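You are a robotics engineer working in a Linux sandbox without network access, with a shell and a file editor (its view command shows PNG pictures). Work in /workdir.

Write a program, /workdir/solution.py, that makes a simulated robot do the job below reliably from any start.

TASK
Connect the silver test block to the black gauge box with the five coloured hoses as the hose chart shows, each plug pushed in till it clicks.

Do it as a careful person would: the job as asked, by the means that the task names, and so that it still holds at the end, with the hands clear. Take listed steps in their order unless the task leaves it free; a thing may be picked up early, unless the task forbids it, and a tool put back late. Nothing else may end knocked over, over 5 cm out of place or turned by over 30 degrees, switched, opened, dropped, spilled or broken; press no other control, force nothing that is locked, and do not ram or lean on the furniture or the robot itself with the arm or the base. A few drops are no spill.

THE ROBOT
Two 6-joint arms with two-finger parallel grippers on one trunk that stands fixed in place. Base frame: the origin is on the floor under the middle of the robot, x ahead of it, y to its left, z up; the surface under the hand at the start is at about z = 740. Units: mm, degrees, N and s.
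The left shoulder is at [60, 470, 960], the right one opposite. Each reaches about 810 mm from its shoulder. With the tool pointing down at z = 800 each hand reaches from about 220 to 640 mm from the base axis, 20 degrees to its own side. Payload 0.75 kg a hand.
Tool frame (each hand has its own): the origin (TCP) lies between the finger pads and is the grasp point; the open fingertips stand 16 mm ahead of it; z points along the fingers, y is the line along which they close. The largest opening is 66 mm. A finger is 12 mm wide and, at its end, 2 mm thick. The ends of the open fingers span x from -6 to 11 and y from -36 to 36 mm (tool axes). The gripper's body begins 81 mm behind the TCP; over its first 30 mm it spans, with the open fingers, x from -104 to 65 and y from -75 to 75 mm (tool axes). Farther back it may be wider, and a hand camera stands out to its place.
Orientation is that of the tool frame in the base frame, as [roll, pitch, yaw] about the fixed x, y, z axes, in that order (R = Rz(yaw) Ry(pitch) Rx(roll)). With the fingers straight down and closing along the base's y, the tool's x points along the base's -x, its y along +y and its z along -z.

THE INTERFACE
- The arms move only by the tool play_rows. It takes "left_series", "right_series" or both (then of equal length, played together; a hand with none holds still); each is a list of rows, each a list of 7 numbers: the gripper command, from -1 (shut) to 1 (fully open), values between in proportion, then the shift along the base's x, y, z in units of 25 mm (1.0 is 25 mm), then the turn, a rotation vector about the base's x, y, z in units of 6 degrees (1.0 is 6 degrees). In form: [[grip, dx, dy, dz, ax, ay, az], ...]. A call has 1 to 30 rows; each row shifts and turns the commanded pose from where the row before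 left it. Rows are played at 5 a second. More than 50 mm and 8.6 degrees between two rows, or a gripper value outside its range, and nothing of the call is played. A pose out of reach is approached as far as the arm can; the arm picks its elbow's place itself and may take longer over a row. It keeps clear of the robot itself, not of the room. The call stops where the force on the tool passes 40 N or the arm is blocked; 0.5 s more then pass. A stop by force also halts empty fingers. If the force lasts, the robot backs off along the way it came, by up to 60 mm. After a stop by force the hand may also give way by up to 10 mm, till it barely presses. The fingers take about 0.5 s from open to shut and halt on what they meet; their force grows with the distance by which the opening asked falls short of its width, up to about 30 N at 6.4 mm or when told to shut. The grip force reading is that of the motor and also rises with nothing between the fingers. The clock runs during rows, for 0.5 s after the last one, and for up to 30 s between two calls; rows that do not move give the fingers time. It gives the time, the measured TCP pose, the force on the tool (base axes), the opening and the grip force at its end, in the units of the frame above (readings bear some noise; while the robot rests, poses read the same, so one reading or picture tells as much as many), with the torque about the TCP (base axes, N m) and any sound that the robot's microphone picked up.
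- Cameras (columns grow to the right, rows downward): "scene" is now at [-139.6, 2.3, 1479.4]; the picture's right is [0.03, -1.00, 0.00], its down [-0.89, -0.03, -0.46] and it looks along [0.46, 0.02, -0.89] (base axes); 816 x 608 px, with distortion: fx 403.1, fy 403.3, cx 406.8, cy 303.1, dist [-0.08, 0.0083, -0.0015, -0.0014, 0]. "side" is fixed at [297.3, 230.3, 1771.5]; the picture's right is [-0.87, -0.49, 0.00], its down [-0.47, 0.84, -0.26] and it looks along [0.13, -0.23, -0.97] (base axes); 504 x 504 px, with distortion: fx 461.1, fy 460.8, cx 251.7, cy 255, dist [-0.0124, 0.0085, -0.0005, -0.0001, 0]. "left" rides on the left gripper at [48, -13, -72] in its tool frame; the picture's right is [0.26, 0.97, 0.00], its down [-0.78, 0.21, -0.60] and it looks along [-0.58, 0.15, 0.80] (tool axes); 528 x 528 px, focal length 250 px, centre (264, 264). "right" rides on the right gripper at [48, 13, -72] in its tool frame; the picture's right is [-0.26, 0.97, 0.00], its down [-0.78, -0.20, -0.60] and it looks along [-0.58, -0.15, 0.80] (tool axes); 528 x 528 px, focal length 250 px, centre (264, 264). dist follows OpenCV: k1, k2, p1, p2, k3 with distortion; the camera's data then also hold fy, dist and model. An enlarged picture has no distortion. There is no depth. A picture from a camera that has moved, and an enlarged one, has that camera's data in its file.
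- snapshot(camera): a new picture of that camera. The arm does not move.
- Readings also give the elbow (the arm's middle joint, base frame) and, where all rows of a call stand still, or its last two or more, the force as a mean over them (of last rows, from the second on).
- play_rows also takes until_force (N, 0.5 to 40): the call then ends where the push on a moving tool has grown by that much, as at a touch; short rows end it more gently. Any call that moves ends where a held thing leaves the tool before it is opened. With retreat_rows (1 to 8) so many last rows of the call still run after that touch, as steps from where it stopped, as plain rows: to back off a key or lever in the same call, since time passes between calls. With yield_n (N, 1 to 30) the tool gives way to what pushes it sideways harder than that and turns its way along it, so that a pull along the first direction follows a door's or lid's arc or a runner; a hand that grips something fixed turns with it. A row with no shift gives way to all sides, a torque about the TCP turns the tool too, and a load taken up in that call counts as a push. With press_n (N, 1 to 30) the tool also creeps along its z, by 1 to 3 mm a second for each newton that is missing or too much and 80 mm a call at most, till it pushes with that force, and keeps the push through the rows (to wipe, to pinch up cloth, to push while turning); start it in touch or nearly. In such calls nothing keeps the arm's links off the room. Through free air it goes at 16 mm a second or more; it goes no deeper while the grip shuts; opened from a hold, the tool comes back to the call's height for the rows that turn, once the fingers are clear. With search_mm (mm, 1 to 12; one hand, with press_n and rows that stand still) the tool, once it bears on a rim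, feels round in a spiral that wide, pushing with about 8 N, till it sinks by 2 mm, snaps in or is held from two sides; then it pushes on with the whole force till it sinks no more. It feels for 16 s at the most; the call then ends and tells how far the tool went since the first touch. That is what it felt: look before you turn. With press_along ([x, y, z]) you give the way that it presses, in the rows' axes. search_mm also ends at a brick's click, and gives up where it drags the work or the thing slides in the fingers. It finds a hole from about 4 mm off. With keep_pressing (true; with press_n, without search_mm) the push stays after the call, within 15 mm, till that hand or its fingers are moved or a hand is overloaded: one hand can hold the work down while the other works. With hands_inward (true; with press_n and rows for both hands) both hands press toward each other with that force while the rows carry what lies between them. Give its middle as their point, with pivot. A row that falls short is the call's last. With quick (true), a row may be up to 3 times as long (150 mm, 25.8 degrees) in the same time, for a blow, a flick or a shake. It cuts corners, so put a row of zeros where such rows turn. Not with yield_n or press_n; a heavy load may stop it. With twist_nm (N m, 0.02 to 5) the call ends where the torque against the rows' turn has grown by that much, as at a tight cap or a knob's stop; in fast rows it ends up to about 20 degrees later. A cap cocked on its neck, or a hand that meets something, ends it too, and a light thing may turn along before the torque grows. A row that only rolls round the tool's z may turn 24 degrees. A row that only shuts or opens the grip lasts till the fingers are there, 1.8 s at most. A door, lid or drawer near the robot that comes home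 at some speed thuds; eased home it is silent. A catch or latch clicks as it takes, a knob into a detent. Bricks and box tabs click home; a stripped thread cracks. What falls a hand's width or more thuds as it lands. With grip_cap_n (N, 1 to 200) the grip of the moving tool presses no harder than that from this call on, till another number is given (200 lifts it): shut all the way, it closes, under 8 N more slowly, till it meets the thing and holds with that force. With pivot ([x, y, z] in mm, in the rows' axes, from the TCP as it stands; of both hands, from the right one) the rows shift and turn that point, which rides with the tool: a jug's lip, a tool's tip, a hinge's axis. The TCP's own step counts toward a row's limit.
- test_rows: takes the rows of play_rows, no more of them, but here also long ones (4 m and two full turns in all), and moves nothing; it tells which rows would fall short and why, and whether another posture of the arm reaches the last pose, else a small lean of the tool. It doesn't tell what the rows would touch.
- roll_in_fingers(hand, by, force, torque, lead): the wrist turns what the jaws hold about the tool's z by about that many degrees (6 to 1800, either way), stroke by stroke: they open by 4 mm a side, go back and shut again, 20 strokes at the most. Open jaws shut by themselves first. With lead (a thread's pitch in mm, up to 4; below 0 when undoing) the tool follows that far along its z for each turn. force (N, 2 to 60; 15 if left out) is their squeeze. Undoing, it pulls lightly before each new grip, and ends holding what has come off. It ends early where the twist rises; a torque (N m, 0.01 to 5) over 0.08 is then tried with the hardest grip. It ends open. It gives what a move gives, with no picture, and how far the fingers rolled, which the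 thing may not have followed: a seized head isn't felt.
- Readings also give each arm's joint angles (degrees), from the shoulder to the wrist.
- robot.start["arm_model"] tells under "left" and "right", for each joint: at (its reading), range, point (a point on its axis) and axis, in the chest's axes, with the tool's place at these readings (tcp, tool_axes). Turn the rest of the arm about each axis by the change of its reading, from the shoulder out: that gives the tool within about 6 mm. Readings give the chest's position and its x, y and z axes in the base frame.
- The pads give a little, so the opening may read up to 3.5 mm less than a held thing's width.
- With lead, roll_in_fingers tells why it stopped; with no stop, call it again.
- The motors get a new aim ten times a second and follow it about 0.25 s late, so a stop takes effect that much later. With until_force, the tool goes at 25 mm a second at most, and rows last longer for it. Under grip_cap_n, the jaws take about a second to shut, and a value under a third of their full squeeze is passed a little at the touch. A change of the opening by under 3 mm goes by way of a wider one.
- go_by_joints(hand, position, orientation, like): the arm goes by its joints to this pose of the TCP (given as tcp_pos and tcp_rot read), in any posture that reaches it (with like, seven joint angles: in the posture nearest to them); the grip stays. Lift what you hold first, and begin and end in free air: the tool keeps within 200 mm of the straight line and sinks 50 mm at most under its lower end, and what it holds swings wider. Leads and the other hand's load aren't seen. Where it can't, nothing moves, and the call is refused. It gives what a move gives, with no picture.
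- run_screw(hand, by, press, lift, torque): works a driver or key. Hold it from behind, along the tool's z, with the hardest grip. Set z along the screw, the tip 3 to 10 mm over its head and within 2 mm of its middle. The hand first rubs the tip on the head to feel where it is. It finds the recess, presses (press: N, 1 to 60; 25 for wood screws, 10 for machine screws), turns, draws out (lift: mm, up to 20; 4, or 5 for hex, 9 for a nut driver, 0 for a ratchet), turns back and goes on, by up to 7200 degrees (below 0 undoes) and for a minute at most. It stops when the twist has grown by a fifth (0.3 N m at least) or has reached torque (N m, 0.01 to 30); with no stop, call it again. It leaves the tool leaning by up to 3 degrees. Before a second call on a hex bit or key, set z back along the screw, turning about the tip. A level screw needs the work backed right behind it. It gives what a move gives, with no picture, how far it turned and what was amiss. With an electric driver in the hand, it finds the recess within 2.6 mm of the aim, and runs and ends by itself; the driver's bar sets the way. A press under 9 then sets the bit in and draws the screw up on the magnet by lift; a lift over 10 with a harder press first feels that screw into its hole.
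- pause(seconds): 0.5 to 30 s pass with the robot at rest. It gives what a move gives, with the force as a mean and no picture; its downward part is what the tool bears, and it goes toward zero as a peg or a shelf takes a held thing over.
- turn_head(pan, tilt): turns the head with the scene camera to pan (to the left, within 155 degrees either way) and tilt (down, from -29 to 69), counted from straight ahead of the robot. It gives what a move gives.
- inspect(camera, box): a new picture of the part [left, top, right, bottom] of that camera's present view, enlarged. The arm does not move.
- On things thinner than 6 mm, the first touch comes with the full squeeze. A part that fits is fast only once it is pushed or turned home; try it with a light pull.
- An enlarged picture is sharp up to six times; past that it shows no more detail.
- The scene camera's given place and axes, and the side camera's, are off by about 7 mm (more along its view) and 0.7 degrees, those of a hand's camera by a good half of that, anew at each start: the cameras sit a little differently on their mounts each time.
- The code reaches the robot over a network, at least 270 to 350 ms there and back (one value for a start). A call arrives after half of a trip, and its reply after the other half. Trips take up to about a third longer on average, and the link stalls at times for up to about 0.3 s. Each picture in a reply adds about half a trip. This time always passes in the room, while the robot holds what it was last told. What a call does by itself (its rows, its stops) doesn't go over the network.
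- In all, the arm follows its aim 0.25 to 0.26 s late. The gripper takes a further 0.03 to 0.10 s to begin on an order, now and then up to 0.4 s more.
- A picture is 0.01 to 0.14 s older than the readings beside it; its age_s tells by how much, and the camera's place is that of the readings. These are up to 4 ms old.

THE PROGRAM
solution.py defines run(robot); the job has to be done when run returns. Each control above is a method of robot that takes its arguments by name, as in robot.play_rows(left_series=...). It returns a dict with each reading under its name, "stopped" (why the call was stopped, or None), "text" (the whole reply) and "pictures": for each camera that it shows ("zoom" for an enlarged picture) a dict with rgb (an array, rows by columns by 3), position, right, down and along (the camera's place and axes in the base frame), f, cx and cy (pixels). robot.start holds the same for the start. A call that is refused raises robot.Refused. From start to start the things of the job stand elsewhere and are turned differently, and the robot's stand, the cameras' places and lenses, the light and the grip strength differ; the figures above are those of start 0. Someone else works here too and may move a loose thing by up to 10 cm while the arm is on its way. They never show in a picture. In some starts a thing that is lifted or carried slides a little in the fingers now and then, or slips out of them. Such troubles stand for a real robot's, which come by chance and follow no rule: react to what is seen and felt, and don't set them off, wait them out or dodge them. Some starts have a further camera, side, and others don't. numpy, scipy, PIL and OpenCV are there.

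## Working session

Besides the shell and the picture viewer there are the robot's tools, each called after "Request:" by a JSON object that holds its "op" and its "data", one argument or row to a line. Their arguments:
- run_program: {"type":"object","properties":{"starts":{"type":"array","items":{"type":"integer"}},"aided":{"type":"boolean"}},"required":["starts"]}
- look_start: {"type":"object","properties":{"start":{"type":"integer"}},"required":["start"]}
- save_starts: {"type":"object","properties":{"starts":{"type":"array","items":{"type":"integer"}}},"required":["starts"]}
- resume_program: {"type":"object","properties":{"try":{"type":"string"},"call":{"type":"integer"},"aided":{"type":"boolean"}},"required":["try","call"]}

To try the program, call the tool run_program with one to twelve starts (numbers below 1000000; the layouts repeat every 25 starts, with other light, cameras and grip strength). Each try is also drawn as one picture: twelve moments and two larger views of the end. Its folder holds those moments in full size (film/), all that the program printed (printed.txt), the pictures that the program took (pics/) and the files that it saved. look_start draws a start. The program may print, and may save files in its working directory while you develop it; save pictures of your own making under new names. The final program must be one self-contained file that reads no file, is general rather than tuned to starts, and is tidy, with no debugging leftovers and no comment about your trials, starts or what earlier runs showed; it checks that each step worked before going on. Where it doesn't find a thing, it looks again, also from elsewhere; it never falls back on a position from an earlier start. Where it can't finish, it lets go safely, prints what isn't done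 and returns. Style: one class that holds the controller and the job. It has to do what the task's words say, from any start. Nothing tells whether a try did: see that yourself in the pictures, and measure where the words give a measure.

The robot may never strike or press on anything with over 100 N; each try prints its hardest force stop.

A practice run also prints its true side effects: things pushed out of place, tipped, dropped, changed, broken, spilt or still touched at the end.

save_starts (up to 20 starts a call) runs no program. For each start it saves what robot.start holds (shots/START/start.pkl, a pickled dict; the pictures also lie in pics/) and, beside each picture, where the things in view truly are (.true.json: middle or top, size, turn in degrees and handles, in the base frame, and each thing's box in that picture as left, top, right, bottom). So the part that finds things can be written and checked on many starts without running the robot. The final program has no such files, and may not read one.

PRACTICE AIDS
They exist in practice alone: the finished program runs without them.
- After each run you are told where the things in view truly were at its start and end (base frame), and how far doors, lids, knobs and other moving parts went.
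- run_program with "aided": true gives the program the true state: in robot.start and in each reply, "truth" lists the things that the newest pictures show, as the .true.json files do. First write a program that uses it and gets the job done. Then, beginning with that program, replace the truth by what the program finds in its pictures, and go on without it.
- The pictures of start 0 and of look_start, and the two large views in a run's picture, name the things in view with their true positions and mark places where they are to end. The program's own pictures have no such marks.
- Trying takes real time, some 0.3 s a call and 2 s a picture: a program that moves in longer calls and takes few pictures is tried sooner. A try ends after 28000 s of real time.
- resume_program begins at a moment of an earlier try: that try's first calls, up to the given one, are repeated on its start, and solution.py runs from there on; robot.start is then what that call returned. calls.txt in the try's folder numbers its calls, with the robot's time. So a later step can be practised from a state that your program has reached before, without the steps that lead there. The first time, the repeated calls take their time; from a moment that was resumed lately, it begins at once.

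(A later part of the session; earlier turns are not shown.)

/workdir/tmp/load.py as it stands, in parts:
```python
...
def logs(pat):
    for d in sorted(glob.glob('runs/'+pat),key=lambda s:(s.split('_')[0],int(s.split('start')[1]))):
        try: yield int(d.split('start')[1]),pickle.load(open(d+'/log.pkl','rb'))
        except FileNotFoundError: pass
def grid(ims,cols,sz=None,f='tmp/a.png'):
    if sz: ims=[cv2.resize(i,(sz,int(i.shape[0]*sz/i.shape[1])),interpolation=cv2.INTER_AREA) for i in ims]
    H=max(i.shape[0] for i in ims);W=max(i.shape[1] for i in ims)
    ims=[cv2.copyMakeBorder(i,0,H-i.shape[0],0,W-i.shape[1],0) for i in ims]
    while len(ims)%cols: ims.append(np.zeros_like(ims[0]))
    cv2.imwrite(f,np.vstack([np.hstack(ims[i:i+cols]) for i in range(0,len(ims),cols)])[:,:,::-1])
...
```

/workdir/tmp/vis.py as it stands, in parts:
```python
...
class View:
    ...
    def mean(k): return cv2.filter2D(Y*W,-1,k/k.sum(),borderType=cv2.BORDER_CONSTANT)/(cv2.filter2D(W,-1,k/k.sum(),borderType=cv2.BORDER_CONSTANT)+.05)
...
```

View /workdir/tmp/a.png

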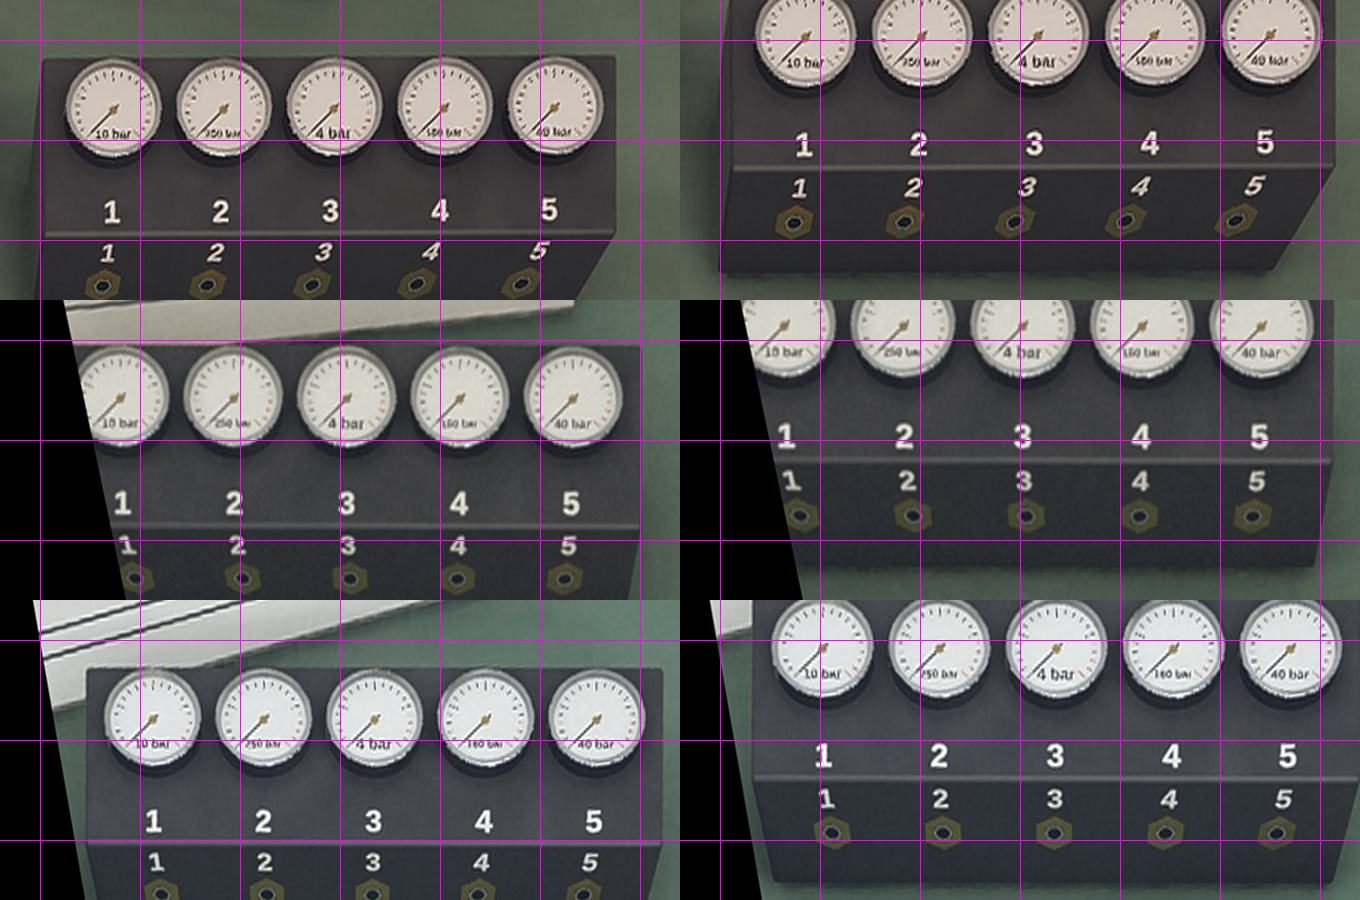

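```bash
cd /workdir; cat > tmp/s1.py <<'E'
import sys; sys.path.insert(0,'tmp')
from load import *
def proj(p,P):
    v=(np.array(P,float)-p['position'])@np.array([p['right'],p['down'],p['along']]).T
    return v[...,:2]/v[...,2:]*p['f']+[p['cx']-.5,p['cy']-.5]
ims=[]
for s,L in logs('007*'):
    if s not in (25,27,28): continue
    P=[l[2] for l in L if l[0]=='pic']
    p=P[3]
    for z in (806,776):
        a,b=np.meshgrid(np.arange(690,460,-.5),np.arange(380,-20,-.5),indexing='ij')
        u=proj(p,np.dstack([a,b,a*0+z])).astype(np.float32); im=cv2.remap(p['rgb'],u[...,0],u[...,1],cv2.INTER_CUBIC)
        ims.append(im)
grid(ims,2)
E
python3 tmp/s1.py
```

```text
(no output)
```

View /workdir/tmp/a.png

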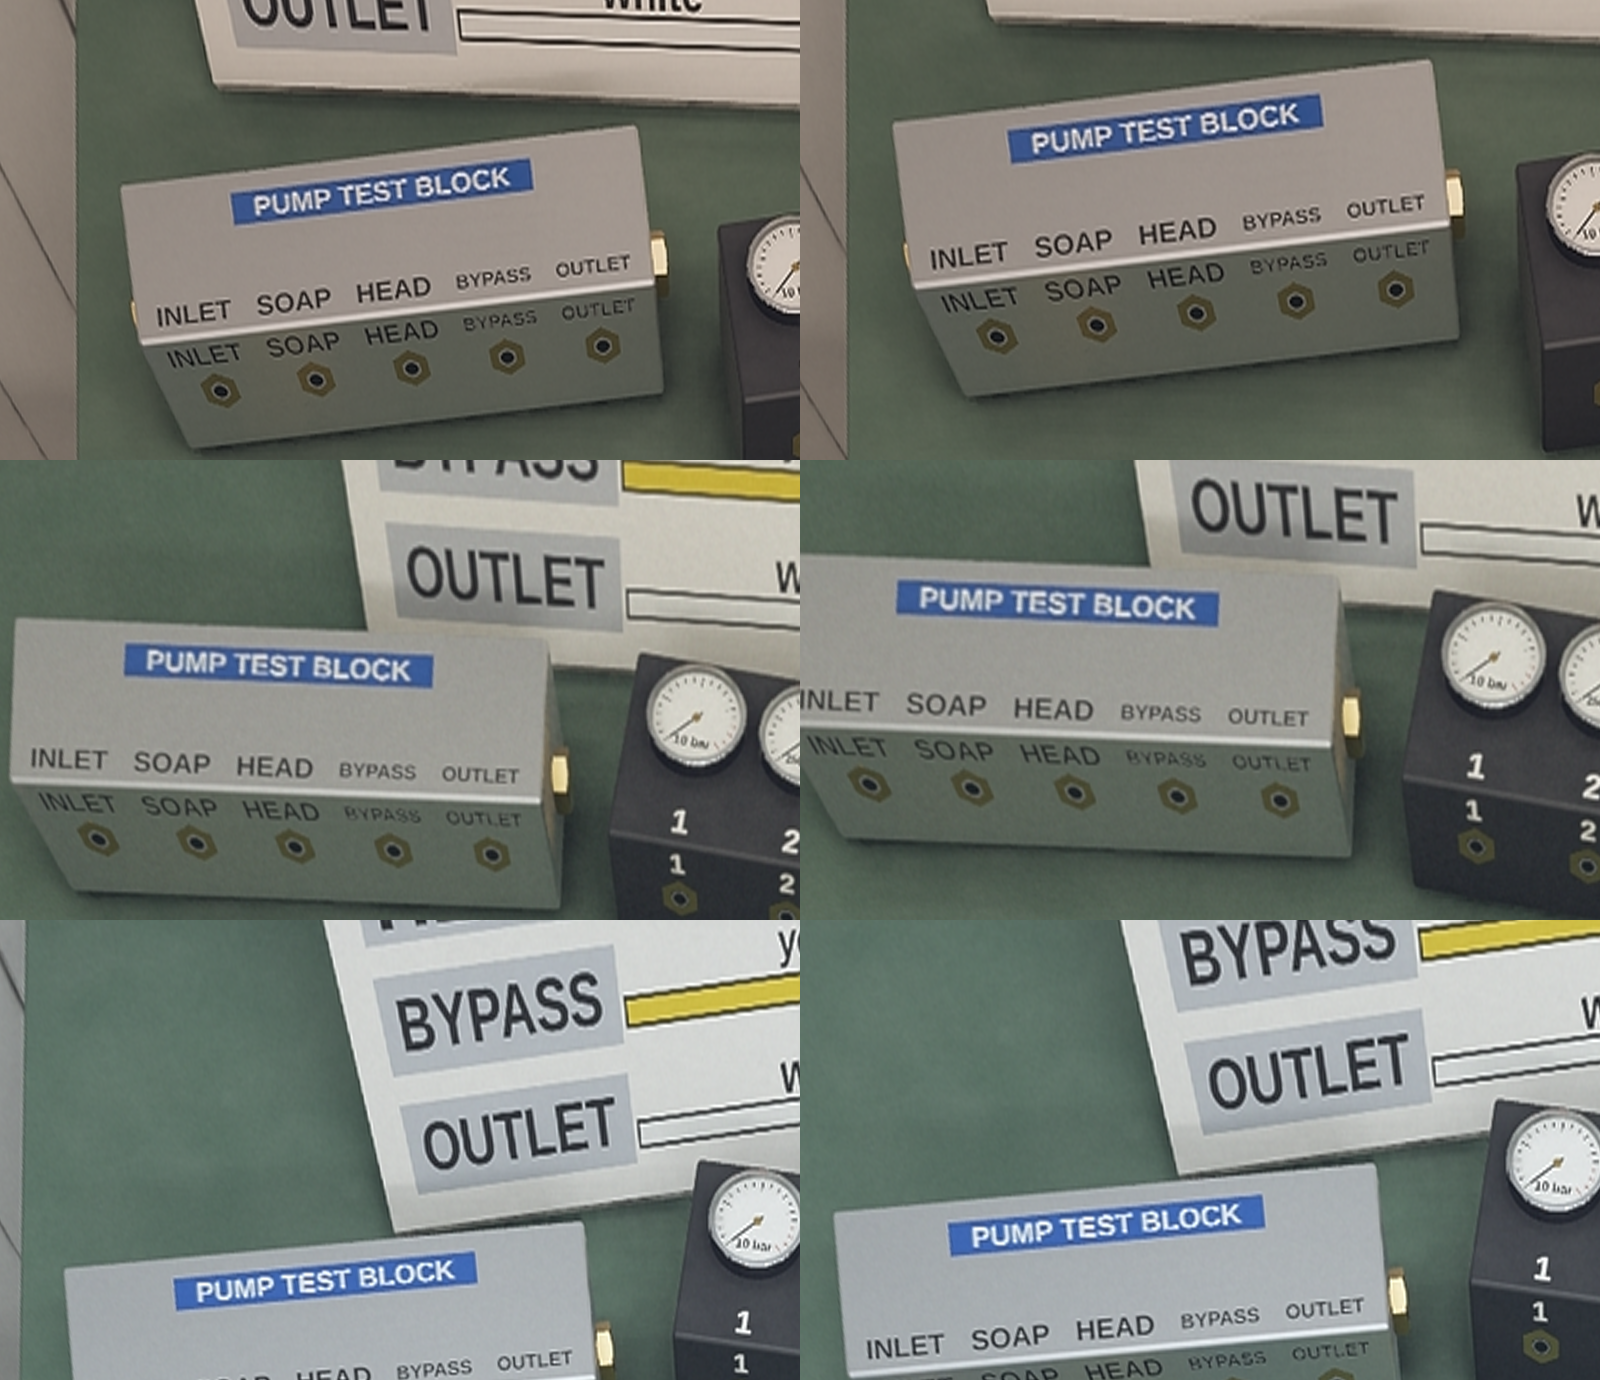

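```bash
cd /workdir; cat > src/a_head.py <<'E'
"""Connects the test block to the gauge box with the five hoses of the hose chart.

Each hose is taken by both plugs: the left hand serves the block, the right hand the gauge
box. The scene camera finds boxes and hoses; the hand cameras measure plug and socket.
Lengths are in mm, forces in N, and angles in degrees except for those of the joints.
"""
from types import SimpleNamespace

import cv2
import numpy as np
from scipy import ndimage, sparse
from scipy.sparse.csgraph import dijkstra
from scipy.spatial.transform import Rotation

HANDS = ("left", "right")
SIDE = {"left": 1, "right": -1}
BOX_NAME = {"left": "test block", "right": "gauge box"}
COLOURS = ("blue", "green", "red", "yellow", "white")
CHART = {"blue": (0, 0), "green": (1, 2), "red": (2, 1), "yellow": (3, 4), "white": (4, 3)}

BENCH = 740.0
LYING_Z = BENCH + 8.5                       # axis of a plug that lies on the bench
SOCKET_Z = BENCH + 36.0
CARRY_Z = BENCH + 85.0
SOCKET_PITCH = {"left": 50.0, "right": 55.0}
BOX_SIZE = {"left": (80.0, 276.0), "right": (90.0, 290.0)}
PIN_TIP = 24.4                              # from the middle of the plug's hexagon
SEAT, HOME = 7.4, 9.7                       # depth of the pin at the catch, and latched
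PAD_X, FINGER_TIP = 2.5, 16.0               # middle and end of the fingers, tool axes
FULL_OPENING = 66.0

PLAY = np.radians([0.15, 1.15, 0.43, 0.17, 0.26, 0.17])     # half the friction band of each joint
STIFFNESS = np.array([100.0, 95.0, 190.0, 40.0, 90.0, 60.0])  # N m per radian
WRIST = 200.0                               # from the TCP back to the wrist

MAP_CORNER = np.array([160.0, -540.0])      # top view of the bench, one cell a mm
MAP_SIZE = (590, 1080)
UP = np.array([0.0, 0.0, 1.0])


E
cat > src/b_geo.py <<'E'
# ---------------------------------------------------------------- geometry

def ramp(x, start, end):
    return np.clip((x - start) / (end - start), 0, 1)


def unit(v):
    return v / np.maximum(np.linalg.norm(v, axis=-1, keepdims=True), 1e-9)


def turn(rotvec):
    return Rotation.from_rotvec(rotvec).as_matrix()


def turn_between(before, after):
    return Rotation.from_matrix(after @ before.T).as_rotvec()


def turn_onto(a, b):
    """The smallest rotation that takes direction a to direction b."""
    normal = np.cross(a, b)
    return turn(unit(normal) * np.arctan2(np.linalg.norm(normal), a @ b))


def heading(yaw, roll=0.0):
    """Axes whose x is level and points along yaw."""
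    return Rotation.from_euler("ZX", [yaw, roll], degrees=True).as_matrix()


def yaw_of(direction):
    return np.degrees(np.arctan2(direction[1], direction[0]))


def tool_axes(yaw, pitch=0.0, roll=0.0):
    """Fingers down round a plug that points along yaw; pitch leans them toward its pin."""
    return heading(yaw, roll) @ turn([0, np.radians(180 - pitch), 0])


def lattice(*ranges):
    return np.stack(np.meshgrid(*ranges, indexing="ij"), -1).reshape(-1, len(ranges)).astype(float)


def make_arm(model, chest):
    used = [i for i, axis in enumerate(model["axis"]) if np.any(axis)]
    return SimpleNamespace(
        used=used, at=np.radians(model["at"])[used], range=np.radians(model["range"])[used],
        points=np.array(model["point"])[used] + chest, axes=unit(np.array(model["axis"])[used]),
        tcp=np.array(model["tcp"]) + chest,
        tool=Rotation.from_matrix(np.transpose(model["tool_axes"])).as_matrix())


def forward(arm, joints):
    """Place and axes of the tool, and the Jacobian."""
    rot, shift, axes, points = np.eye(3), np.zeros(3), [], []
    for axis, point, step in zip(arm.axes, arm.points, turn(arm.axes * (joints - arm.at)[:, None])):
        axes.append(rot @ axis)
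        points.append(rot @ point + shift)
        shift = shift + rot @ (point - step @ point)
        rot = rot @ step
    tcp = rot @ arm.tcp + shift
    return tcp, rot @ arm.tool, np.c_[np.cross(axes, tcp - np.array(points)), axes].T


def inverse(arm, pos, axes, joints):
    weight = np.array([1, 1, 1, WRIST, WRIST, WRIST])
    for _ in range(40):
        now, rot, jacobian = forward(arm, joints)
        jacobian = jacobian * weight[:, None]
        error = np.r_[pos - now, turn_between(rot, axes)] * weight
        step = np.linalg.solve(jacobian.T @ jacobian + 25 * np.eye(6), jacobian.T @ error)
        joints = joints + step * min(1, 0.3 / max(abs(step).max(), 1e-9))
        if abs(step).max() < 1e-6:
            break
    return joints


E
cat > src/c_vis.py <<'E'
# ---------------------------------------------------------------- pictures

def log_colours(rgb):
    """Red and blue against green, and the brightness, all as logarithms."""
    logs = np.log(np.maximum(cv2.GaussianBlur(rgb, (0, 0), 1.0) - np.float32([0, 2, 11]), 8))
    return np.dstack([logs[..., 0] - logs[..., 1], logs[..., 2] - logs[..., 1], logs[..., 1]])


def mat_colour(picture):
    """The colour of the green mat, which all other colours of that camera are measured from."""
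    tones = log_colours(picture["rgb"].astype(np.float32))[::2, ::2].reshape(-1, 3)
    red, blue, light = tones.T
    tones = tones[(red + blue < -0.25) & (red < -0.02) & (blue < -0.1) & (light > 3.8)]
    mat = np.median(tones, 0)
    for _ in range(3):
        near = tones[np.linalg.norm(tones[:, :2] - mat[:2], axis=1) < 0.08]
        mat = np.r_[np.median(near[:, :2], 0), np.percentile(near[:, 2], 70)]
    return mat.astype(np.float32)


def make_view(picture, mat):
    rgb = picture["rgb"].astype(np.float32)
    axes = np.transpose([picture["right"], picture["down"], picture["along"]])
    return SimpleNamespace(
        rgb=rgb, tones=log_colours(rgb) - mat, clear=np.ones(rgb.shape[:2], np.float32),
        pos=np.array(picture["position"], float), axes=Rotation.from_matrix(axes).as_matrix(),
        f=picture["f"], centre=np.array([picture["cx"], picture["cy"]]) - 0.5)


def likeness(tones, colour):
    red, blue, light = tones[..., 0], tones[..., 1], tones[..., 2]
    if colour == "red":
        return ramp(red, 0.45, 0.8) * ramp(blue, -0.35, -0.2)
    if colour == "yellow":
        return ramp(-blue, 0.35, 0.7) * ramp(red, 0.55, 0.42)
    if colour == "green":
        return ramp(-0.8 * red - 0.6 * blue, 0.06, 0.26) * ramp(red, 0, -0.08)
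    if colour == "blue":
        return ramp(0.83 * blue - 0.55 * red, 0.3, 0.52)
    if colour == "brass":
        return np.clip(-blue / 0.35, -1, 2.5)
    neutral = ramp(np.hypot(red - 0.15, blue - 0.15), 0.17, 0.1)
    return neutral * (ramp(light, 0.15, 0.45) if colour == "bright" else ramp(light, -0.45, 0.05))


def project(view, points):
    seen = (points - view.pos) @ view.axes
    return seen[..., :2] / np.maximum(seen[..., 2:], 1) * view.f + view.centre


def sample(image, pixels):
    pixels = pixels.astype(np.float32)
    return cv2.remap(image, pixels[..., 0], pixels[..., 1], cv2.INTER_LINEAR)


def frame_round(view, points, square=False):
    """The box of a camera's plain view that holds these points."""
    pixels = project(view, np.array(points, float))
    size = np.array(view.rgb.shape[1::-1])
    span = np.minimum(np.full(2, max(*np.ptp(pixels, axis=0), 88)) if square else np.ptp(pixels, axis=0), size)
    low = np.clip((pixels.min(0) + pixels.max(0) - span) / 2, 0, size - span)
    return [int(v) for v in np.r_[low, low.astype(int) + span.astype(int)]]


def hide(view, corners):
    """Marks what the convex body with these corners covers."""
    hull = cv2.convexHull(np.round(project(view, corners)).astype(np.int32))
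    cv2.fillConvexPoly(view.clear, hull, 0)


# ---------------------------------------------------------------- top views of the bench

def top_view(views, height, corner=MAP_CORNER, size=MAP_SIZE, axes=np.eye(3), origin=np.zeros(3)):
    """Colours on a level plane, indexed by x and y; axes and origin place the views' frame."""
    cells = lattice(np.arange(size[0]) + corner[0], np.arange(size[1]) + corner[1], [height])
    cells = ((cells - origin) @ axes).reshape(*size, 3)
    tones = np.zeros((*size, 3), np.float32)
    for view in views:
        pixels = project(view, cells)
        seen = sample(view.clear, pixels) > 0.99
        tones[seen] = sample(view.tones, pixels)[seen]
    return tones


def read_map(image, cells):
    return ndimage.map_coordinates(image, np.moveaxis(cells, -1, 0), order=1)


def box_marks(hand):
    """Height, colour, place from the middle socket and weight of what marks out a box."""
    row = np.c_[np.zeros(5), SOCKET_PITCH[hand] * np.arange(-2, 3)]
    circle = np.array([heading(angle)[:2, 0] for angle in range(0, 360, 30)])

    def rings(middles, radius):
        return (middles[:, None] + radius * circle).reshape(-1, 2)

    marks = [(SOCKET_Z, "brass", rings(row, 7), 0.3), (SOCKET_Z, "brass", rings(row, 14), -0.3)]
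    if hand == "right":
        dials = row + [57, 0]
        return marks + [(BENCH + 73, "bright", rings(dials, 18), 1),
                        (BENCH + 73, "bright", rings(dials, 28), -1)]
    return marks + [(BENCH + 66, "blue", lattice([55, 67], range(-72, 73, 6)), 1),
                    (BENCH + 66, "blue", lattice([49, 73], range(-72, 73, 6)), -0.6),
                    (BENCH + 66, "blue", lattice([57, 65], [-86, -80, 80, 86]), -0.5),
                    (BENCH + 66, "blue", lattice([57, 65], [-72, -67, 67, 72]), 0.5),
                    (BENCH + 66, "white", lattice([25, 35, 45], range(-120, 121, 20)), 0.3)]


def find_box(views, hand):
    """The middle socket and the axes of the box that this hand serves, or None."""
    marks = box_marks(hand)
    planes = {height: top_view(views, height) for height, *_ in marks}
    layers = [(likeness(planes[height], colour), spots, weight / len(spots))
              for height, colour, spots, weight in marks]
    coarse = [cv2.GaussianBlur(image, (0, 0), 2)[::3, ::3] for image, *_ in layers]
    best = (-np.inf,)
    for yaw in range(-45, 46, 3):
        total = 0
        for image, (_, spots, weight) in zip(coarse, layers):
            kernel = np.zeros((121, 121), np.float32)
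            np.add.at(kernel, tuple(np.round(spots @ heading(yaw)[:2, :2].T / 3 + 60).astype(int).T), weight)
            total = total + cv2.filter2D(image, -1, kernel, borderType=cv2.BORDER_CONSTANT)
        best = max(best, (total.max(), *3 * np.array(np.unravel_index(total.argmax(), total.shape)), yaw))
    pose = np.array(best[1:], float)
    for step in (1.5, 1.0, 0.5, 0.25):
        poses = pose + step * lattice(*[range(-2, 3)] * 3) * [1, 1, 0.6]
        rots = np.array([heading(yaw)[:2, :2].T for yaw in poses[:, 2]])
        total = sum(weight * read_map(image, spots @ rots + poses[:, None, :2]).sum(1)
                    for image, spots, weight in layers)
        pose = poses[total.argmax()]
    note("box", hand, pose[:2] + MAP_CORNER, pose[2], best[0], total.max())  #dbg
    if total.max() < 0.6:
        return None
    return SimpleNamespace(pos=np.r_[pose[:2] + MAP_CORNER, SOCKET_Z], axes=heading(pose[2]))


def find_plugs(image, corner):
    """Thick blobs of one colour with a hose behind them, the most plug-like first."""
    blurred = cv2.GaussianBlur(image, (0, 0), 5)
    peaks = np.argwhere((blurred == ndimage.maximum_filter(blurred, 13)) & (blurred > 0.45))
    yaws = np.arange(-180, 180, 5)
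    rots = np.array([heading(yaw)[:2, :2].T for yaw in yaws])
    core, flanks = lattice(range(-11, 12, 4), [-6, -2, 2, 6]), lattice(range(-11, 12, 4), [-12.5, 12.5])
    ends = lattice([-18, 18], [-6, -3, 3, 6])
    behind = lattice(range(-30, -61, -6), np.linspace(-1, 1, 15))
    behind[:, 1] *= 0.55 * (-behind[:, 0] - 22)
    plugs = []
    for peak in sorted(peaks, key=lambda cell: -blurred[tuple(cell)])[:25]:
        middles = peak + lattice(*[range(-4, 5, 2)] * 2)

        def seen(spots):
            return read_map(image, (spots @ rots)[None] + middles[:, None, None])

        hose = seen(behind).reshape(len(middles), len(yaws), -1, 15).max(-1).mean(-1)
        shape = seen(core).mean(-1) - 0.7 * seen(flanks).mean(-1) - 0.5 * seen(ends).mean(-1)
        score = shape + 0.4 * hose
        i, j = np.unravel_index(score.argmax(), score.shape)
        if shape[i, j] > 0.3:
            plugs.append(SimpleNamespace(pos=np.r_[middles[i] + corner, LYING_Z], yaw=float(yaws[j]),
                                         score=score[i, j], hose=hose[i, j]))
    return sorted(plugs, key=lambda plug: -plug.score)


def trace(own, others, start):
    """Cost of reaching each cell of the half-size map along a hose, and the cell before it."""
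    cost = (1 / np.maximum(own, np.maximum(0.3 * others, 0.04)))[::2, ::2]
    index = np.arange(cost.size).reshape(cost.shape)
    links = [(index[:-1], index[1:], 1), (index[:, :-1], index[:, 1:], 1),
             (index[:-1, :-1], index[1:, 1:], 1.41), (index[1:, :-1], index[:-1, 1:], 1.41)]
    source, target = (np.concatenate([link[k].ravel() for link in links]) for k in (0, 1))
    length = np.concatenate([np.full(link[0].size, link[2]) for link in links])
    graph = sparse.csr_matrix((length * (cost.flat[source] + cost.flat[target]), (source, target)),
                              shape=(cost.size, cost.size))
    total, before = dijkstra(graph, directed=False, indices=index[half_cell(start)], return_predecessors=True)
    return total.reshape(cost.shape), before


def half_cell(pos):
    return tuple(np.clip((pos[:2] - MAP_CORNER) // 2, 0, np.array(MAP_SIZE) // 2 - 1).astype(int))


def course(total, before, cell):
    """The map cells from the start of a trace to this cell."""
    chain = [np.ravel_multi_index(cell, total.shape)]
    while before[chain[-1]] >= 0:
        chain.append(before[chain[-1]])
    return 2 * np.transpose(np.unravel_index(chain[::-1], total.shape))


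# ---------------------------------------------------------------- fitting outlines in hand views
# An outline gives, for an eye in the thing's own axes, points on its visible edges, their
# tangents, and the way out of the thing (zero on edges that lie within its silhouette).

def plug_outline(eye):
    """The hexagon of a plug, x toward the pin."""
    along, rows = np.array([1.0, 0, 0]), []
    faces = [heading(0, 60 * i) for i in range(6)]
    facing = [(face[:, 1] @ eye - 7.5) / np.linalg.norm(eye) for face in faces]
    for i, face in enumerate(faces):
        normal, across = face[:, 1], face[:, 2]
        shown = [facing[i] > 0.12, facing[(i + 1) % 6] > 0.12]
        if any(shown):
            outward = (normal + faces[(i + 1) % 6][:, 1]) * (not all(shown))
            rows += [(7.5 * normal + 4.33 * across + x * along, along, outward) for x in np.linspace(-12, 12, 21)]
        if facing[i] > 0.15:
            for end, w in lattice([1, -1], np.linspace(-3.6, 3.6, 11)):
                radius = np.hypot(7.5, w)
                rows.append((7.5 * normal + w * across + end * (13.4 - 0.56 * (radius - 7.25)) * along,
                             across - end * 0.56 * w / radius * along, along * (end > 0)))
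    for roll in np.degrees(np.arctan2(eye[2], eye[1])) + np.linspace(-63, 63, 21):
        face = heading(0, roll)
        rows.append((5.97 * face[:, 1] - 13.4 * along, face[:, 2], -along))
    return np.transpose(rows, (1, 0, 2))


def socket_outline(_eye):
    """The brass hexagon round a socket, x into the box."""
    faces = [heading(0, 60 * i) for i in range(6)]
    return np.transpose([(radius * (0.866 * face[:, 1] + w * face[:, 2]), face[:, 2], out * face[:, 1])
                         for face in faces for radius, out, count in ((10.05, 1, 12), (5.0, -1, 6))
                         for w in np.linspace(-0.4, 0.4, count)], (1, 0, 2))


def finger_outline(eye):
    """The ends of both fingers when fully open, tool axes."""
    rows = []
    near = np.sign(eye[1])
    for side, tip, skew, front, slope, back in ((near, 32.43, -0.08, -3.41, 0.08, 8.18),
                                                (-near, 33.48, -0.16, -1.19, 0.21, 8.32)):
        for start, way, outward, steps in (
                ([0, side * tip, FINGER_TIP], [1, side * skew, 0], [0, -side, 1], np.linspace(-3.5, 3.5, 8)),
                ([front, side * 33, FINGER_TIP], [-slope, 0, -1], [-1, -side, 0], np.linspace(3, 28, 14)),
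                ([back, side * 35, FINGER_TIP], [0.21, side * 0.4, -1], [1, 0, 1], np.linspace(2, 22, 14))):
            rows += [(start + step * np.array(way), way, outward) for step in steps]
    return np.transpose(np.array(rows, float), (1, 0, 2))


def finger_corners(opening, side):
    """Corners of a body a little larger than one finger."""
    return np.array([[x, side * y, FINGER_TIP + 0.5 - up] for up in (0, 70)
                     for x in (-4.0 - 0.2 * up, 8.8 + 0.21 * up)
                     for y in (opening / 2 - 0.3, opening / 2 + 2.5 + 0.42 * up)])


def drawn(view, outline, pos, axes):
    """An outline's points, their pixels, their normals in the picture, and which are on the rim."""
    points, tangents, outward = outline(axes.T @ (view.pos - pos))
    pixels = project(view, points @ axes.T + pos)
    tangents = unit(project(view, (points + 0.1 * tangents) @ axes.T + pos) - pixels)
    normals = np.c_[-tangents[:, 1], tangents[:, 0]]
    side = np.sum((project(view, (points + 0.1 * outward) @ axes.T + pos) - pixels) * normals, 1)
    return points, pixels, normals * np.where(side < 0, -1, 1)[:, None], outward.any(1)


def find_edges(view, mask, pixels, normals, rim, span):
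    """The best edge within span pixels of each point, and how sure it is."""
    offsets = np.arange(-span - 5, span + 6.0)
    lines = pixels[:, None] + offsets[:, None] * normals[:, None]
    sideways = (normals[:, ::-1] * [1, -1])[:, None]
    profile = np.mean([sample(view.rgb, lines + k * sideways) for k in (-3, -1.5, 0, 1.5, 3)], 0)
    inside = np.mean([sample(mask, lines + k * sideways) for k in (-2, 0, 2)], 0)
    clear = ndimage.minimum_filter1d(sample(view.clear, lines), 9, axis=1)
    slope = np.linalg.norm(ndimage.gaussian_filter1d(profile, 1.0, axis=1, order=1, mode="nearest"), axis=2)
    within, beyond = ((np.roll(inside, 3 * k, 1) + np.roll(inside, 4 * k, 1)) / 2 for k in (1, -1))
    fitting = np.where(rim[:, None], np.clip(1.5 * (within - beyond), 0, 1), np.minimum(within, beyond) * (span < 10))
    peak = (slope >= np.roll(slope, 1, 1)) & (slope >= np.roll(slope, -1, 1)) & (abs(offsets) <= span)
    sure = slope / (slope + 1.5) * fitting * peak * clear
    i = np.arange(len(pixels))
    j = np.clip((sure * (1 - 0.5 * (offsets / (span + 6)) ** 2)).argmax(1), 1, len(offsets) - 2)
    a, b, c = slope[i, j - 1], slope[i, j], slope[i, j + 1]
    shift = offsets[j] + np.clip(0.5 * (a - c) / np.minimum(a - 2 * b + c, -1e-6), -0.5, 0.5)
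    return pixels + shift[:, None] * normals, sure[i, j]


def best_overlap(view, outline, mask, pos, axes, reach):
    """The place within reach of pos where the outline's rim best encloses the mask."""
    points, _, normals, rim = drawn(view, outline, pos, axes)
    ray = unit(pos - view.pos)
    steps = np.arange(-reach, reach + 0.1, 1.0)
    places = pos + lattice(steps, steps, [-6, 0, 6]) @ (turn_onto(view.axes[:, 2], ray) @ view.axes).T
    pixels = project(view, places[:, None] + points[rim] @ axes.T)
    margin = normals[rim] * 1.1 * view.f / ((pos - view.pos) @ view.axes[:, 2])
    inner, outer = pixels - margin, pixels + margin
    step = np.clip(sample(mask, inner) - sample(mask, outer), -1, 1)
    return places[(step * sample(view.clear, inner) * sample(view.clear, outer)).sum(1).argmax()]


def fit(view, outline, mask, pos, axes, spread, reach=0):
    """Fits an outline to the picture; spread is how far off (mm, degrees) pos and axes may be."""
    prior = 1 / np.r_[spread[:3], np.radians(spread[3:])] ** 2
    first_pos, first_axes = pos, axes
    if reach:
        pos = best_overlap(view, outline, mask, pos, axes, reach)
    scale = view.f / ((pos - view.pos) @ view.axes[:, 2])
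    for span in np.maximum(np.round(scale * np.array([1.6, 1.0, 0.6, 0.35, 0.25])), 3):
        points, pixels, normals, rim = drawn(view, outline, pos, axes)
        edges, sure = find_edges(view, mask, pixels, normals, rim, span)

        def misses(change):
            moved = points @ (axes @ turn(change[3:])).T + pos + first_axes @ change[:3]
            return np.sum((project(view, moved) - edges) * normals, 1)

        for _ in range(5):
            miss = misses(np.zeros(6))
            jacobian = np.transpose([(misses(1e-4 * e) - miss) / 1e-4 for e in np.eye(6)])
            weight = 0.3 * sure / (max(0.5, span / 6) ** 2 + miss ** 2)
            strayed = np.r_[first_axes.T @ (pos - first_pos), turn_between(np.eye(3), first_axes.T @ axes)]
            normal = jacobian.T @ (jacobian * weight[:, None]) + np.diag(prior)
            change = -np.linalg.solve(normal, jacobian.T @ (weight * miss) + prior * strayed)
            pos, axes = pos + first_axes @ change[:3], axes @ turn(change[3:])
    support = sure / (1 + (misses(np.zeros(6)) / 0.8) ** 2)
    shown = sample(view.clear, pixels[None]).mean()
    return SimpleNamespace(pos=pos, axes=axes, shown=shown, quality=support.mean() / max(shown, 0.3),
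                           points=points, support=support, sd=np.sqrt(np.diag(np.linalg.inv(normal))),  #dbg
                           )


E
cat > tmp/v1.py <<'E'
import sys,time,json,glob; sys.path.insert(0,'tmp')
from load import *
np.set_printoptions(precision=2,suppress=True,linewidth=200)
def note(*a): print(*a)
for f in ('a_head','b_geo','c_vis'): exec(open(f'src/{f}.py').read())
for s,L in logs('007*'):
    P=[l[2] for l in L if l[0]=='pic']
    mat=mat_colour(P[1]); V=[make_view(p,mat) for p in P[1:3]]
    t=time.time()
    print(s,mat); B={h:find_box(V,h) for h in HANDS}
    T=top_view(V,LYING_Z)
    tr=[t for f in glob.glob(f'shots/{s%25}/pics/*.true.json') for t in json.load(open(f))['things']]
    for c in COLOURS:
        pl=find_plugs(likeness(T,'bright' if c=='white' else c),MAP_CORNER)
        G=np.array([t['centre'] for t in tr if t['name']==c+' test plug'])
        print('  ',c,' '.join('%s(%.2f,%.2f)%d'%('OK' if np.linalg.norm(G-p.pos,axis=1).min()<28 else str(p.pos[:2].astype(int)),p.score,p.hose,p.yaw) for p in pl[:4]))
print(time.time()-t)
E
python3 tmp/v1.py
```

```text
25 [-0.07 -0.29  4.57]
box left [534. 182.] 6.6000000000000005 1.3436334 1.9366698
box right [ 510.5 -135. ] 8.4 1.1465458 1.3177936
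   blue OK(1.40,1.00)90 OK(1.39,1.00)-95 [664 134](1.06,0.88)-80 [646 275](1.01,0.86)90
   green OK(1.40,1.00)90 OK(1.40,1.00)-90 [ 266 -268](0.83,1.00)-90 [276 203](0.82,1.00)90
   red OK(1.40,1.00)-90 OK(1.40,1.00)85 [ 424 -374](1.01,0.50)-55 [ 424 -489](0.89,0.17)-55
   yellow OK(1.36,1.00)-90 OK(1.35,1.00)85 [ 444 -272](0.83,1.00)-90 [447  69](0.77,1.00)-90
   white [ 697 -534](0.70,1.00)-160 [ 697 -534](0.70,1.00)-160 [ 697 -534](0.70,1.00)-160 [ 697 -534](0.70,1.00)-160
26 [-0.12 -0.27  4.86]
box left [555.5  106.75] 12.299999999999999 1.1574562 1.5864558
box right [ 547.25 -207.  ] -16.8 1.0405296 1.2938793
   blue OK(1.40,1.00)90 OK(1.40,1.00)-85 [663 197](0.90,0.78)95 [ 409 -504](0.88,0.17)-60
   green OK(1.40,1.00)95 OK(1.37,1.00)-85 OK(0.83,1.00)-75 [275 -20](0.80,1.00)110
   red OK(1.40,1.00)90 OK(1.40,1.00)-90 [366 140](0.84,1.00)90 [ 409 -444](0.84,0.03)-55
   yellow OK(1.39,1.00)-90 OK(1.39,1.00)90 [438 -13](0.82,1.00)-100 OK(0.81,1.00)-85
   white OK(1.40,1.00)-90 OK(1.39,1.00)90 [ 738 -177](0.97,0.99)-85 [747   7](0.90,1.00)90
27 [-0.14 -0.26  4.64]
box left [526.5 243.5] -2.25 1.1486945 1.5910094
box right [477.5 -69.5] -10.05 1.02829 1.2564313
   blue OK(1.40,1.00)-90 OK(1.40,1.00)90 [644 187](0.96,0.78)-95 [ 313 -340](0.94,0.00)-40
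   green OK(1.40,1.00)-90 OK(1.40,1.00)90 [ 227 -160](0.83,1.00)-80 OK(0.83,1.00)85
   red OK(1.40,1.00)85 OK(1.40,1.00)-105 [ 369 -454](0.87,0.17)-60 [ 371 -338](0.84,0.00)-15
   yellow OK(1.36,1.00)85 OK(1.23,1.00)-95 [ 738 -118](0.97,1.00)-110 [ 739 -101](0.96,1.00)-110
   white [ 650 -531](0.71,1.00)-170 [ 650 -531](0.71,1.00)-170 [ 650 -531](0.71,1.00)-170 [ 650 -531](0.71,1.00)-170
28 [-0.18 -0.19  4.77]
box left [449.25 211.75] 5.1 1.208636 1.8667581
box right [ 461.75 -100.25] -8.1 1.0611655 1.3121423
   blue OK(1.40,1.00)90 OK(1.33,1.00)-90 [570 164](1.05,0.85)-85 [556 307](1.00,0.86)90
   green OK(1.40,1.00)-90 OK(1.40,1.00)90 OK(0.84,1.00)-90 [241 206](0.83,1.00)90
   red OK(1.40,1.00)90 OK(1.39,1.00)-90 [ 362 -461](0.86,0.17)-60 [ 305 -406](0.85,0.00)140
   yellow OK(1.39,1.00)90 OK(1.13,1.00)-90 [ 738 -133](1.06,1.00)-100 [713  42](0.95,1.00)115
   white 
29 [-0.11 -0.28  4.63]
box left [582.5 259. ] 1.5000000000000002 1.1973845 1.7618492
box right [502.75 -53.  ] -2.6999999999999997 1.1602572 1.3104209
   blue OK(1.40,1.00)-95 OK(1.40,1.00)90 [710 213](0.99,0.82)-85 [706 354](0.96,0.83)85
   green OK(1.40,1.00)95 OK(1.39,1.00)-90 [ 300 -181](0.84,1.00)-75 [301 -45](0.79,1.00)65
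   red OK(1.40,1.00)-110 OK(1.37,1.00)95 [ 358 -344](0.91,0.00)-40 [ 414 -398](0.86,0.17)-55
   yellow OK(1.37,1.00)95 OK(0.89,0.00)105 [537 196](0.78,1.00)80 [516 256](0.77,1.00)115
   white 
30 [-0.18 -0.25  4.7 ]
box left [562.25 239.5 ] 21.3 1.1490557 1.4399176
box right [574.   -79.25] 11.4 1.0149503 1.2111461
   blue OK(1.37,1.00)-90 OK(1.35,1.00)90 [708 216](0.90,0.72)-65 [656 352](0.85,0.63)100
   green OK(1.38,1.00)-90 OK(1.37,1.00)90 OK(0.85,1.00)90 [ 291 -192](0.83,1.00)-90
   red OK(1.40,1.00)-90 OK(1.37,1.00)85 [ 429 -449](0.90,0.16)-55 [ 430 -332](0.85,0.00)-15
   yellow OK(1.21,1.00)85 OK(1.07,0.99)-90 [ 475 -183](0.81,1.00)-85 [482 232](0.78,1.00)65
   white 
31 [-0.14 -0.26  4.81]
box left [549.75 277.  ] -1.8 1.2351952 1.7716482
box right [510. -40.] -5.3999999999999995 1.1021551 1.3495697
   blue OK(1.40,1.00)90 OK(1.34,1.00)-90 [670 228](1.00,0.76)-100 [ 312 -288](0.96,0.00)-35
   green OK(1.40,1.00)90 OK(1.40,1.00)-90 [ 230 -126](0.84,1.00)-90 [237 350](0.83,1.00)85
   red OK(1.40,1.00)90 OK(1.35,1.00)-90 [ 373 -288](0.93,0.00)-35 [ 312 -344](0.89,0.00)-40
   yellow OK(1.34,1.00)85 OK(1.08,1.00)-90 [747 -29](0.82,0.86)-90 [ 466 -190](0.81,1.00)-85
   white 
32 [-0.14 -0.22  4.74]
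box left [571.75 173.  ] 9.6 1.1570586 1.5903156
box right [ 574.75 -137.  ] 1.6500000000000001 1.0403352 1.2302724
   blue OK(1.40,1.00)-100 OK(1.40,1.00)90 [684 269](0.87,0.67)90 [708 129](0.87,0.62)-75
   green OK(1.35,1.00)95 OK(1.32,1.00)-90 OK(0.87,1.00)-85 [311 154](0.85,1.00)90
   red OK(1.40,1.00)90 OK(1.39,1.00)-85 [ 425 -508](0.90,0.17)-60 [378 223](0.84,1.00)90
   yellow OK(1.40,1.00)90 OK(1.38,1.00)-95 [476 181](0.81,1.00)80 [ 510 -287](0.76,0.77)70
   white 
33 [-0.16 -0.24  4.72]
box left [519. 224.] -5.551115123125783e-17 1.1836563 1.6587634
box right [478.   -90.25] 6.45 1.117507 1.2929436
   blue OK(1.40,1.00)90 OK(1.37,1.00)-90 [ 310 -334](0.97,0.00)-40 [638 312](0.95,0.86)85
   green OK(1.40,1.00)-90 OK(1.40,1.00)85 [ 232 -183](0.82,1.00)-90 [219 108](0.77,1.00)-75
   red OK(1.40,1.00)90 OK(1.39,1.00)-90 [ 311 -391](0.91,0.00)-45 [ 367 -446](0.88,0.17)-60
   yellow OK(1.35,1.00)100 OK(1.11,0.60)-80 [470 196](0.81,1.00)95 [487 133](0.78,1.00)-65
   white 
34 [-0.12 -0.24  4.72]
box left [446.5 190. ] 0.5999999999999999 1.2976081 1.8959613
box right [ 487.25 -123.  ] 6.0 1.1077133 1.2781029
   blue OK(1.40,1.00)90 OK(1.40,1.00)-90 [562 138](1.02,0.90)-95 [559 277](1.02,0.95)85
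   green OK(1.40,1.00)-90 OK(1.40,1.00)90 [ 234 -213](0.84,1.00)-90 [232 -12](0.77,1.00)90
   red OK(1.40,1.00)90 OK(1.40,1.00)-90 [ 372 -352](1.00,0.50)-70 [ 317 -410](0.89,0.00)135
   yellow OK(1.40,1.00)-90 OK(1.40,1.00)70 [720 167](1.08,1.00)110 [725  90](0.96,1.00)110
   white 
35 [-0.07 -0.32  4.6 ]
box left [458. 181.] -4.2 1.1758674 1.7302804
box right [ 469.5  -141.75] -7.050000000000001 1.0494537 1.2676344
   blue OK(1.40,1.00)90 OK(1.40,1.00)-90 [578 261](0.98,0.85)80 [567 120](0.96,0.81)-90
   green OK(1.40,1.00)80 OK(1.40,1.00)-90 [ 233 -319](0.83,1.00)-80 [265 148](0.83,1.00)70
   red OK(1.40,1.00)90 OK(1.40,1.00)-90 [ 360 -500](0.88,0.17)-60 [ 363 -385](0.84,0.00)140
   yellow OK(1.40,1.00)90 OK(1.19,1.00)-95 [ 716 -168](1.08,1.00)-75 [719  18](1.01,1.00)105
   white [ 628 -533](0.78,1.00)175 [ 628 -533](0.78,1.00)175 [ 628 -533](0.78,1.00)175 [ 628 -533](0.78,1.00)175
36 [-0.16 -0.21  4.8 ]
box left [497.75 280.  ] -9.45 1.0611606 1.551456
box right [477.5 -25.5] -9.75 0.850897 1.0378406
   blue [369 295](1.40,1.00)90 [ 251 -231](1.40,1.00)-110 [603 224](1.00,0.97)-110 [626 357](0.99,0.91)75
   green [ 243 -140](1.40,1.00)-90 OK(1.40,1.00)95 [241 -99](0.83,1.00)-80 [238 366](0.82,1.00)85
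   red [385 406](1.40,1.00)90 [ 347 -132](1.40,1.00)-100 [ 329 -333](0.96,0.00)-35 [ 387 -276](0.92,0.00)-30
   yellow [451 314](1.39,1.00)85 [ 378 -222](1.14,1.00)-95 [712 278](1.06,1.00)105 [717  92](1.03,1.00)-105
   white 
2.9972450733184814
```

```bash
cd /workdir; python3 - <<'E'
import re
s=open('src/c_vis.py').read()
s=s.replace('''    blurred = cv2.GaussianBlur(image, (0, 0), 5)
    peaks = np.argwhere((blurred == ndimage.maximum_filter(blurred, 13)) & (blurred > 0.45))
''','''    blurred = cv2.GaussianBlur(image, (0, 0), 5) - cv2.GaussianBlur(image, (0, 0), 16)
    peaks = np.argwhere((blurred == ndimage.maximum_filter(blurred, 13)) & (blurred > 0.28))
''')
open('src/c_vis.py','w').write(s)
s=open('tmp/v1.py').read()
s=s.replace("def note(*a): print(*a)","def note(*a): pass").replace("for c in COLOURS:","ims.append(likeness(T,'white'));ims.append(likeness(T,'bright'));ims.append(likeness(T,'yellow'))\n    for c in ('white','bright'):").replace("'bright' if c=='white' else c","c").replace("t['name']==c+","t['name']=='white'+").replace("for s,L in","ims=[]\nfor s,L in")
s+="\ngrid([np.dstack([(i[::-1,::-1]*255).astype('uint8')]*3) for i in ims[:15]],3,540)"
open('tmp/v1.py','w').write(s)
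E
python3 tmp/v1.py
```

```text
25 [-0.07 -0.29  4.57]
   white OK(1.32,1.00)90 OK(1.25,1.00)-90 [ 499 -436](0.93,0.67)-90 [ 499 -494](0.93,0.67)-90
   bright OK(1.40,1.00)90 OK(1.40,1.00)-90 [ 503 -378](0.95,0.50)165 [ 503 -494](0.95,0.50)165
26 [-0.12 -0.27  4.86]
   white OK(1.30,1.00)90 OK(1.24,1.00)-90 [ 545 -449](0.93,0.67)20 [ 491 -452](0.93,0.66)100
   bright OK(1.40,1.00)-90 OK(1.39,0.99)90 [745  13](0.92,1.00)100 [ 747 -122](0.87,1.00)90
27 [-0.14 -0.26  4.64]
   white OK(1.34,1.00)75 OK(1.25,1.00)-105 [ 519 -406](0.90,0.67)70 [663 250](0.90,1.00)-75
   bright OK(1.39,0.99)75 OK(1.33,1.00)-100 [ 639 -171](1.00,1.00)100 [ 708 -178](0.98,1.00)95
28 [-0.18 -0.19  4.77]
   white OK(1.34,1.00)90 OK(1.27,1.00)-95 [747 -73](0.95,1.00)-90 [ 508 -354](0.93,0.67)90
   bright OK(1.40,1.00)90 OK(1.34,1.00)-90 [ 719 -167](1.00,1.00)-65 [ 651 -166](1.00,1.00)110
29 [-0.11 -0.28  4.63]
   white OK(1.30,1.00)85 OK(1.25,1.00)-90 [ 489 -404](0.93,0.67)-80 [ 498 -291](0.93,0.67)100
   bright OK(1.40,1.00)90 OK(1.40,1.00)-90 [ 555 -408](0.96,0.50)-15 [ 555 -350](0.96,0.49)-10
30 [-0.18 -0.25  4.7 ]
   white OK(1.22,1.00)90 [738 299](1.15,1.00)95 OK(1.08,1.00)-85 [ 508 -399](0.90,0.67)110
   bright OK(1.40,1.00)90 OK(1.38,1.00)-90 [741 298](1.20,1.00)100 [ 575 -396](0.91,0.49)15
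31 [-0.14 -0.26  4.81]
   white OK(1.39,1.00)90 OK(1.29,1.00)-95 [ 745 -530](1.07,1.00)-100 [ 449 -404](0.93,0.67)-90
   bright OK(1.33,0.95)-90 OK(1.30,0.91)90 [667 116](0.91,0.96)160 [ 628 -521](0.88,1.00)-110
32 [-0.14 -0.22  4.74]
   white OK(1.33,1.00)90 OK(1.28,1.00)-90 [ 745 -300](1.04,0.91)-80 [ 572 -458](0.90,0.65)90
   bright OK(1.40,1.00)-90 OK(1.35,1.00)90 [ 745 -300](1.01,1.00)-70 [ 505 -454](0.94,0.50)170
33 [-0.16 -0.24  4.72]
   white OK(1.34,1.00)95 OK(1.28,1.00)-95 [ 501 -450](0.94,0.67)-85 [ 508 -338](0.93,0.67)90
   bright OK(1.39,0.98)90 OK(1.34,0.99)-90 [662 -95](0.96,0.99)-75 [ 504 -334](0.96,0.50)15
34 [-0.12 -0.24  4.72]
   white OK(1.32,1.00)-75 OK(1.30,1.00)105 [747  12](0.94,1.00)-90 [ 507 -466](0.94,0.67)-95
   bright OK(1.40,1.00)-75 OK(1.40,1.00)100 [646 -63](0.99,0.99)-70 [ 448 -468](0.98,0.50)-165
35 [-0.07 -0.32  4.6 ]
   white OK(1.27,1.00)-110 OK(1.19,0.53)80 [ 502 -390](0.93,0.67)100 [ 433 -444](0.93,0.67)-90
   bright OK(1.30,1.00)-105 [ 738 -181](1.05,0.87)-10 [ 691 -201](1.01,1.00)-110 [ 626 -196](0.99,1.00)-75
36 [-0.16 -0.21  4.8 ]
   white OK(1.33,1.00)90 [ 280 -157](1.28,1.00)-95 [ 515 -276](0.96,0.67)20 [ 514 -393](0.95,0.67)-20
   bright OK(1.39,1.00)90 [ 281 -158](1.37,1.00)-95 [ 457 -391](0.98,0.58)-75 [ 458 -278](0.98,0.48)-175
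2.667435884475708
```

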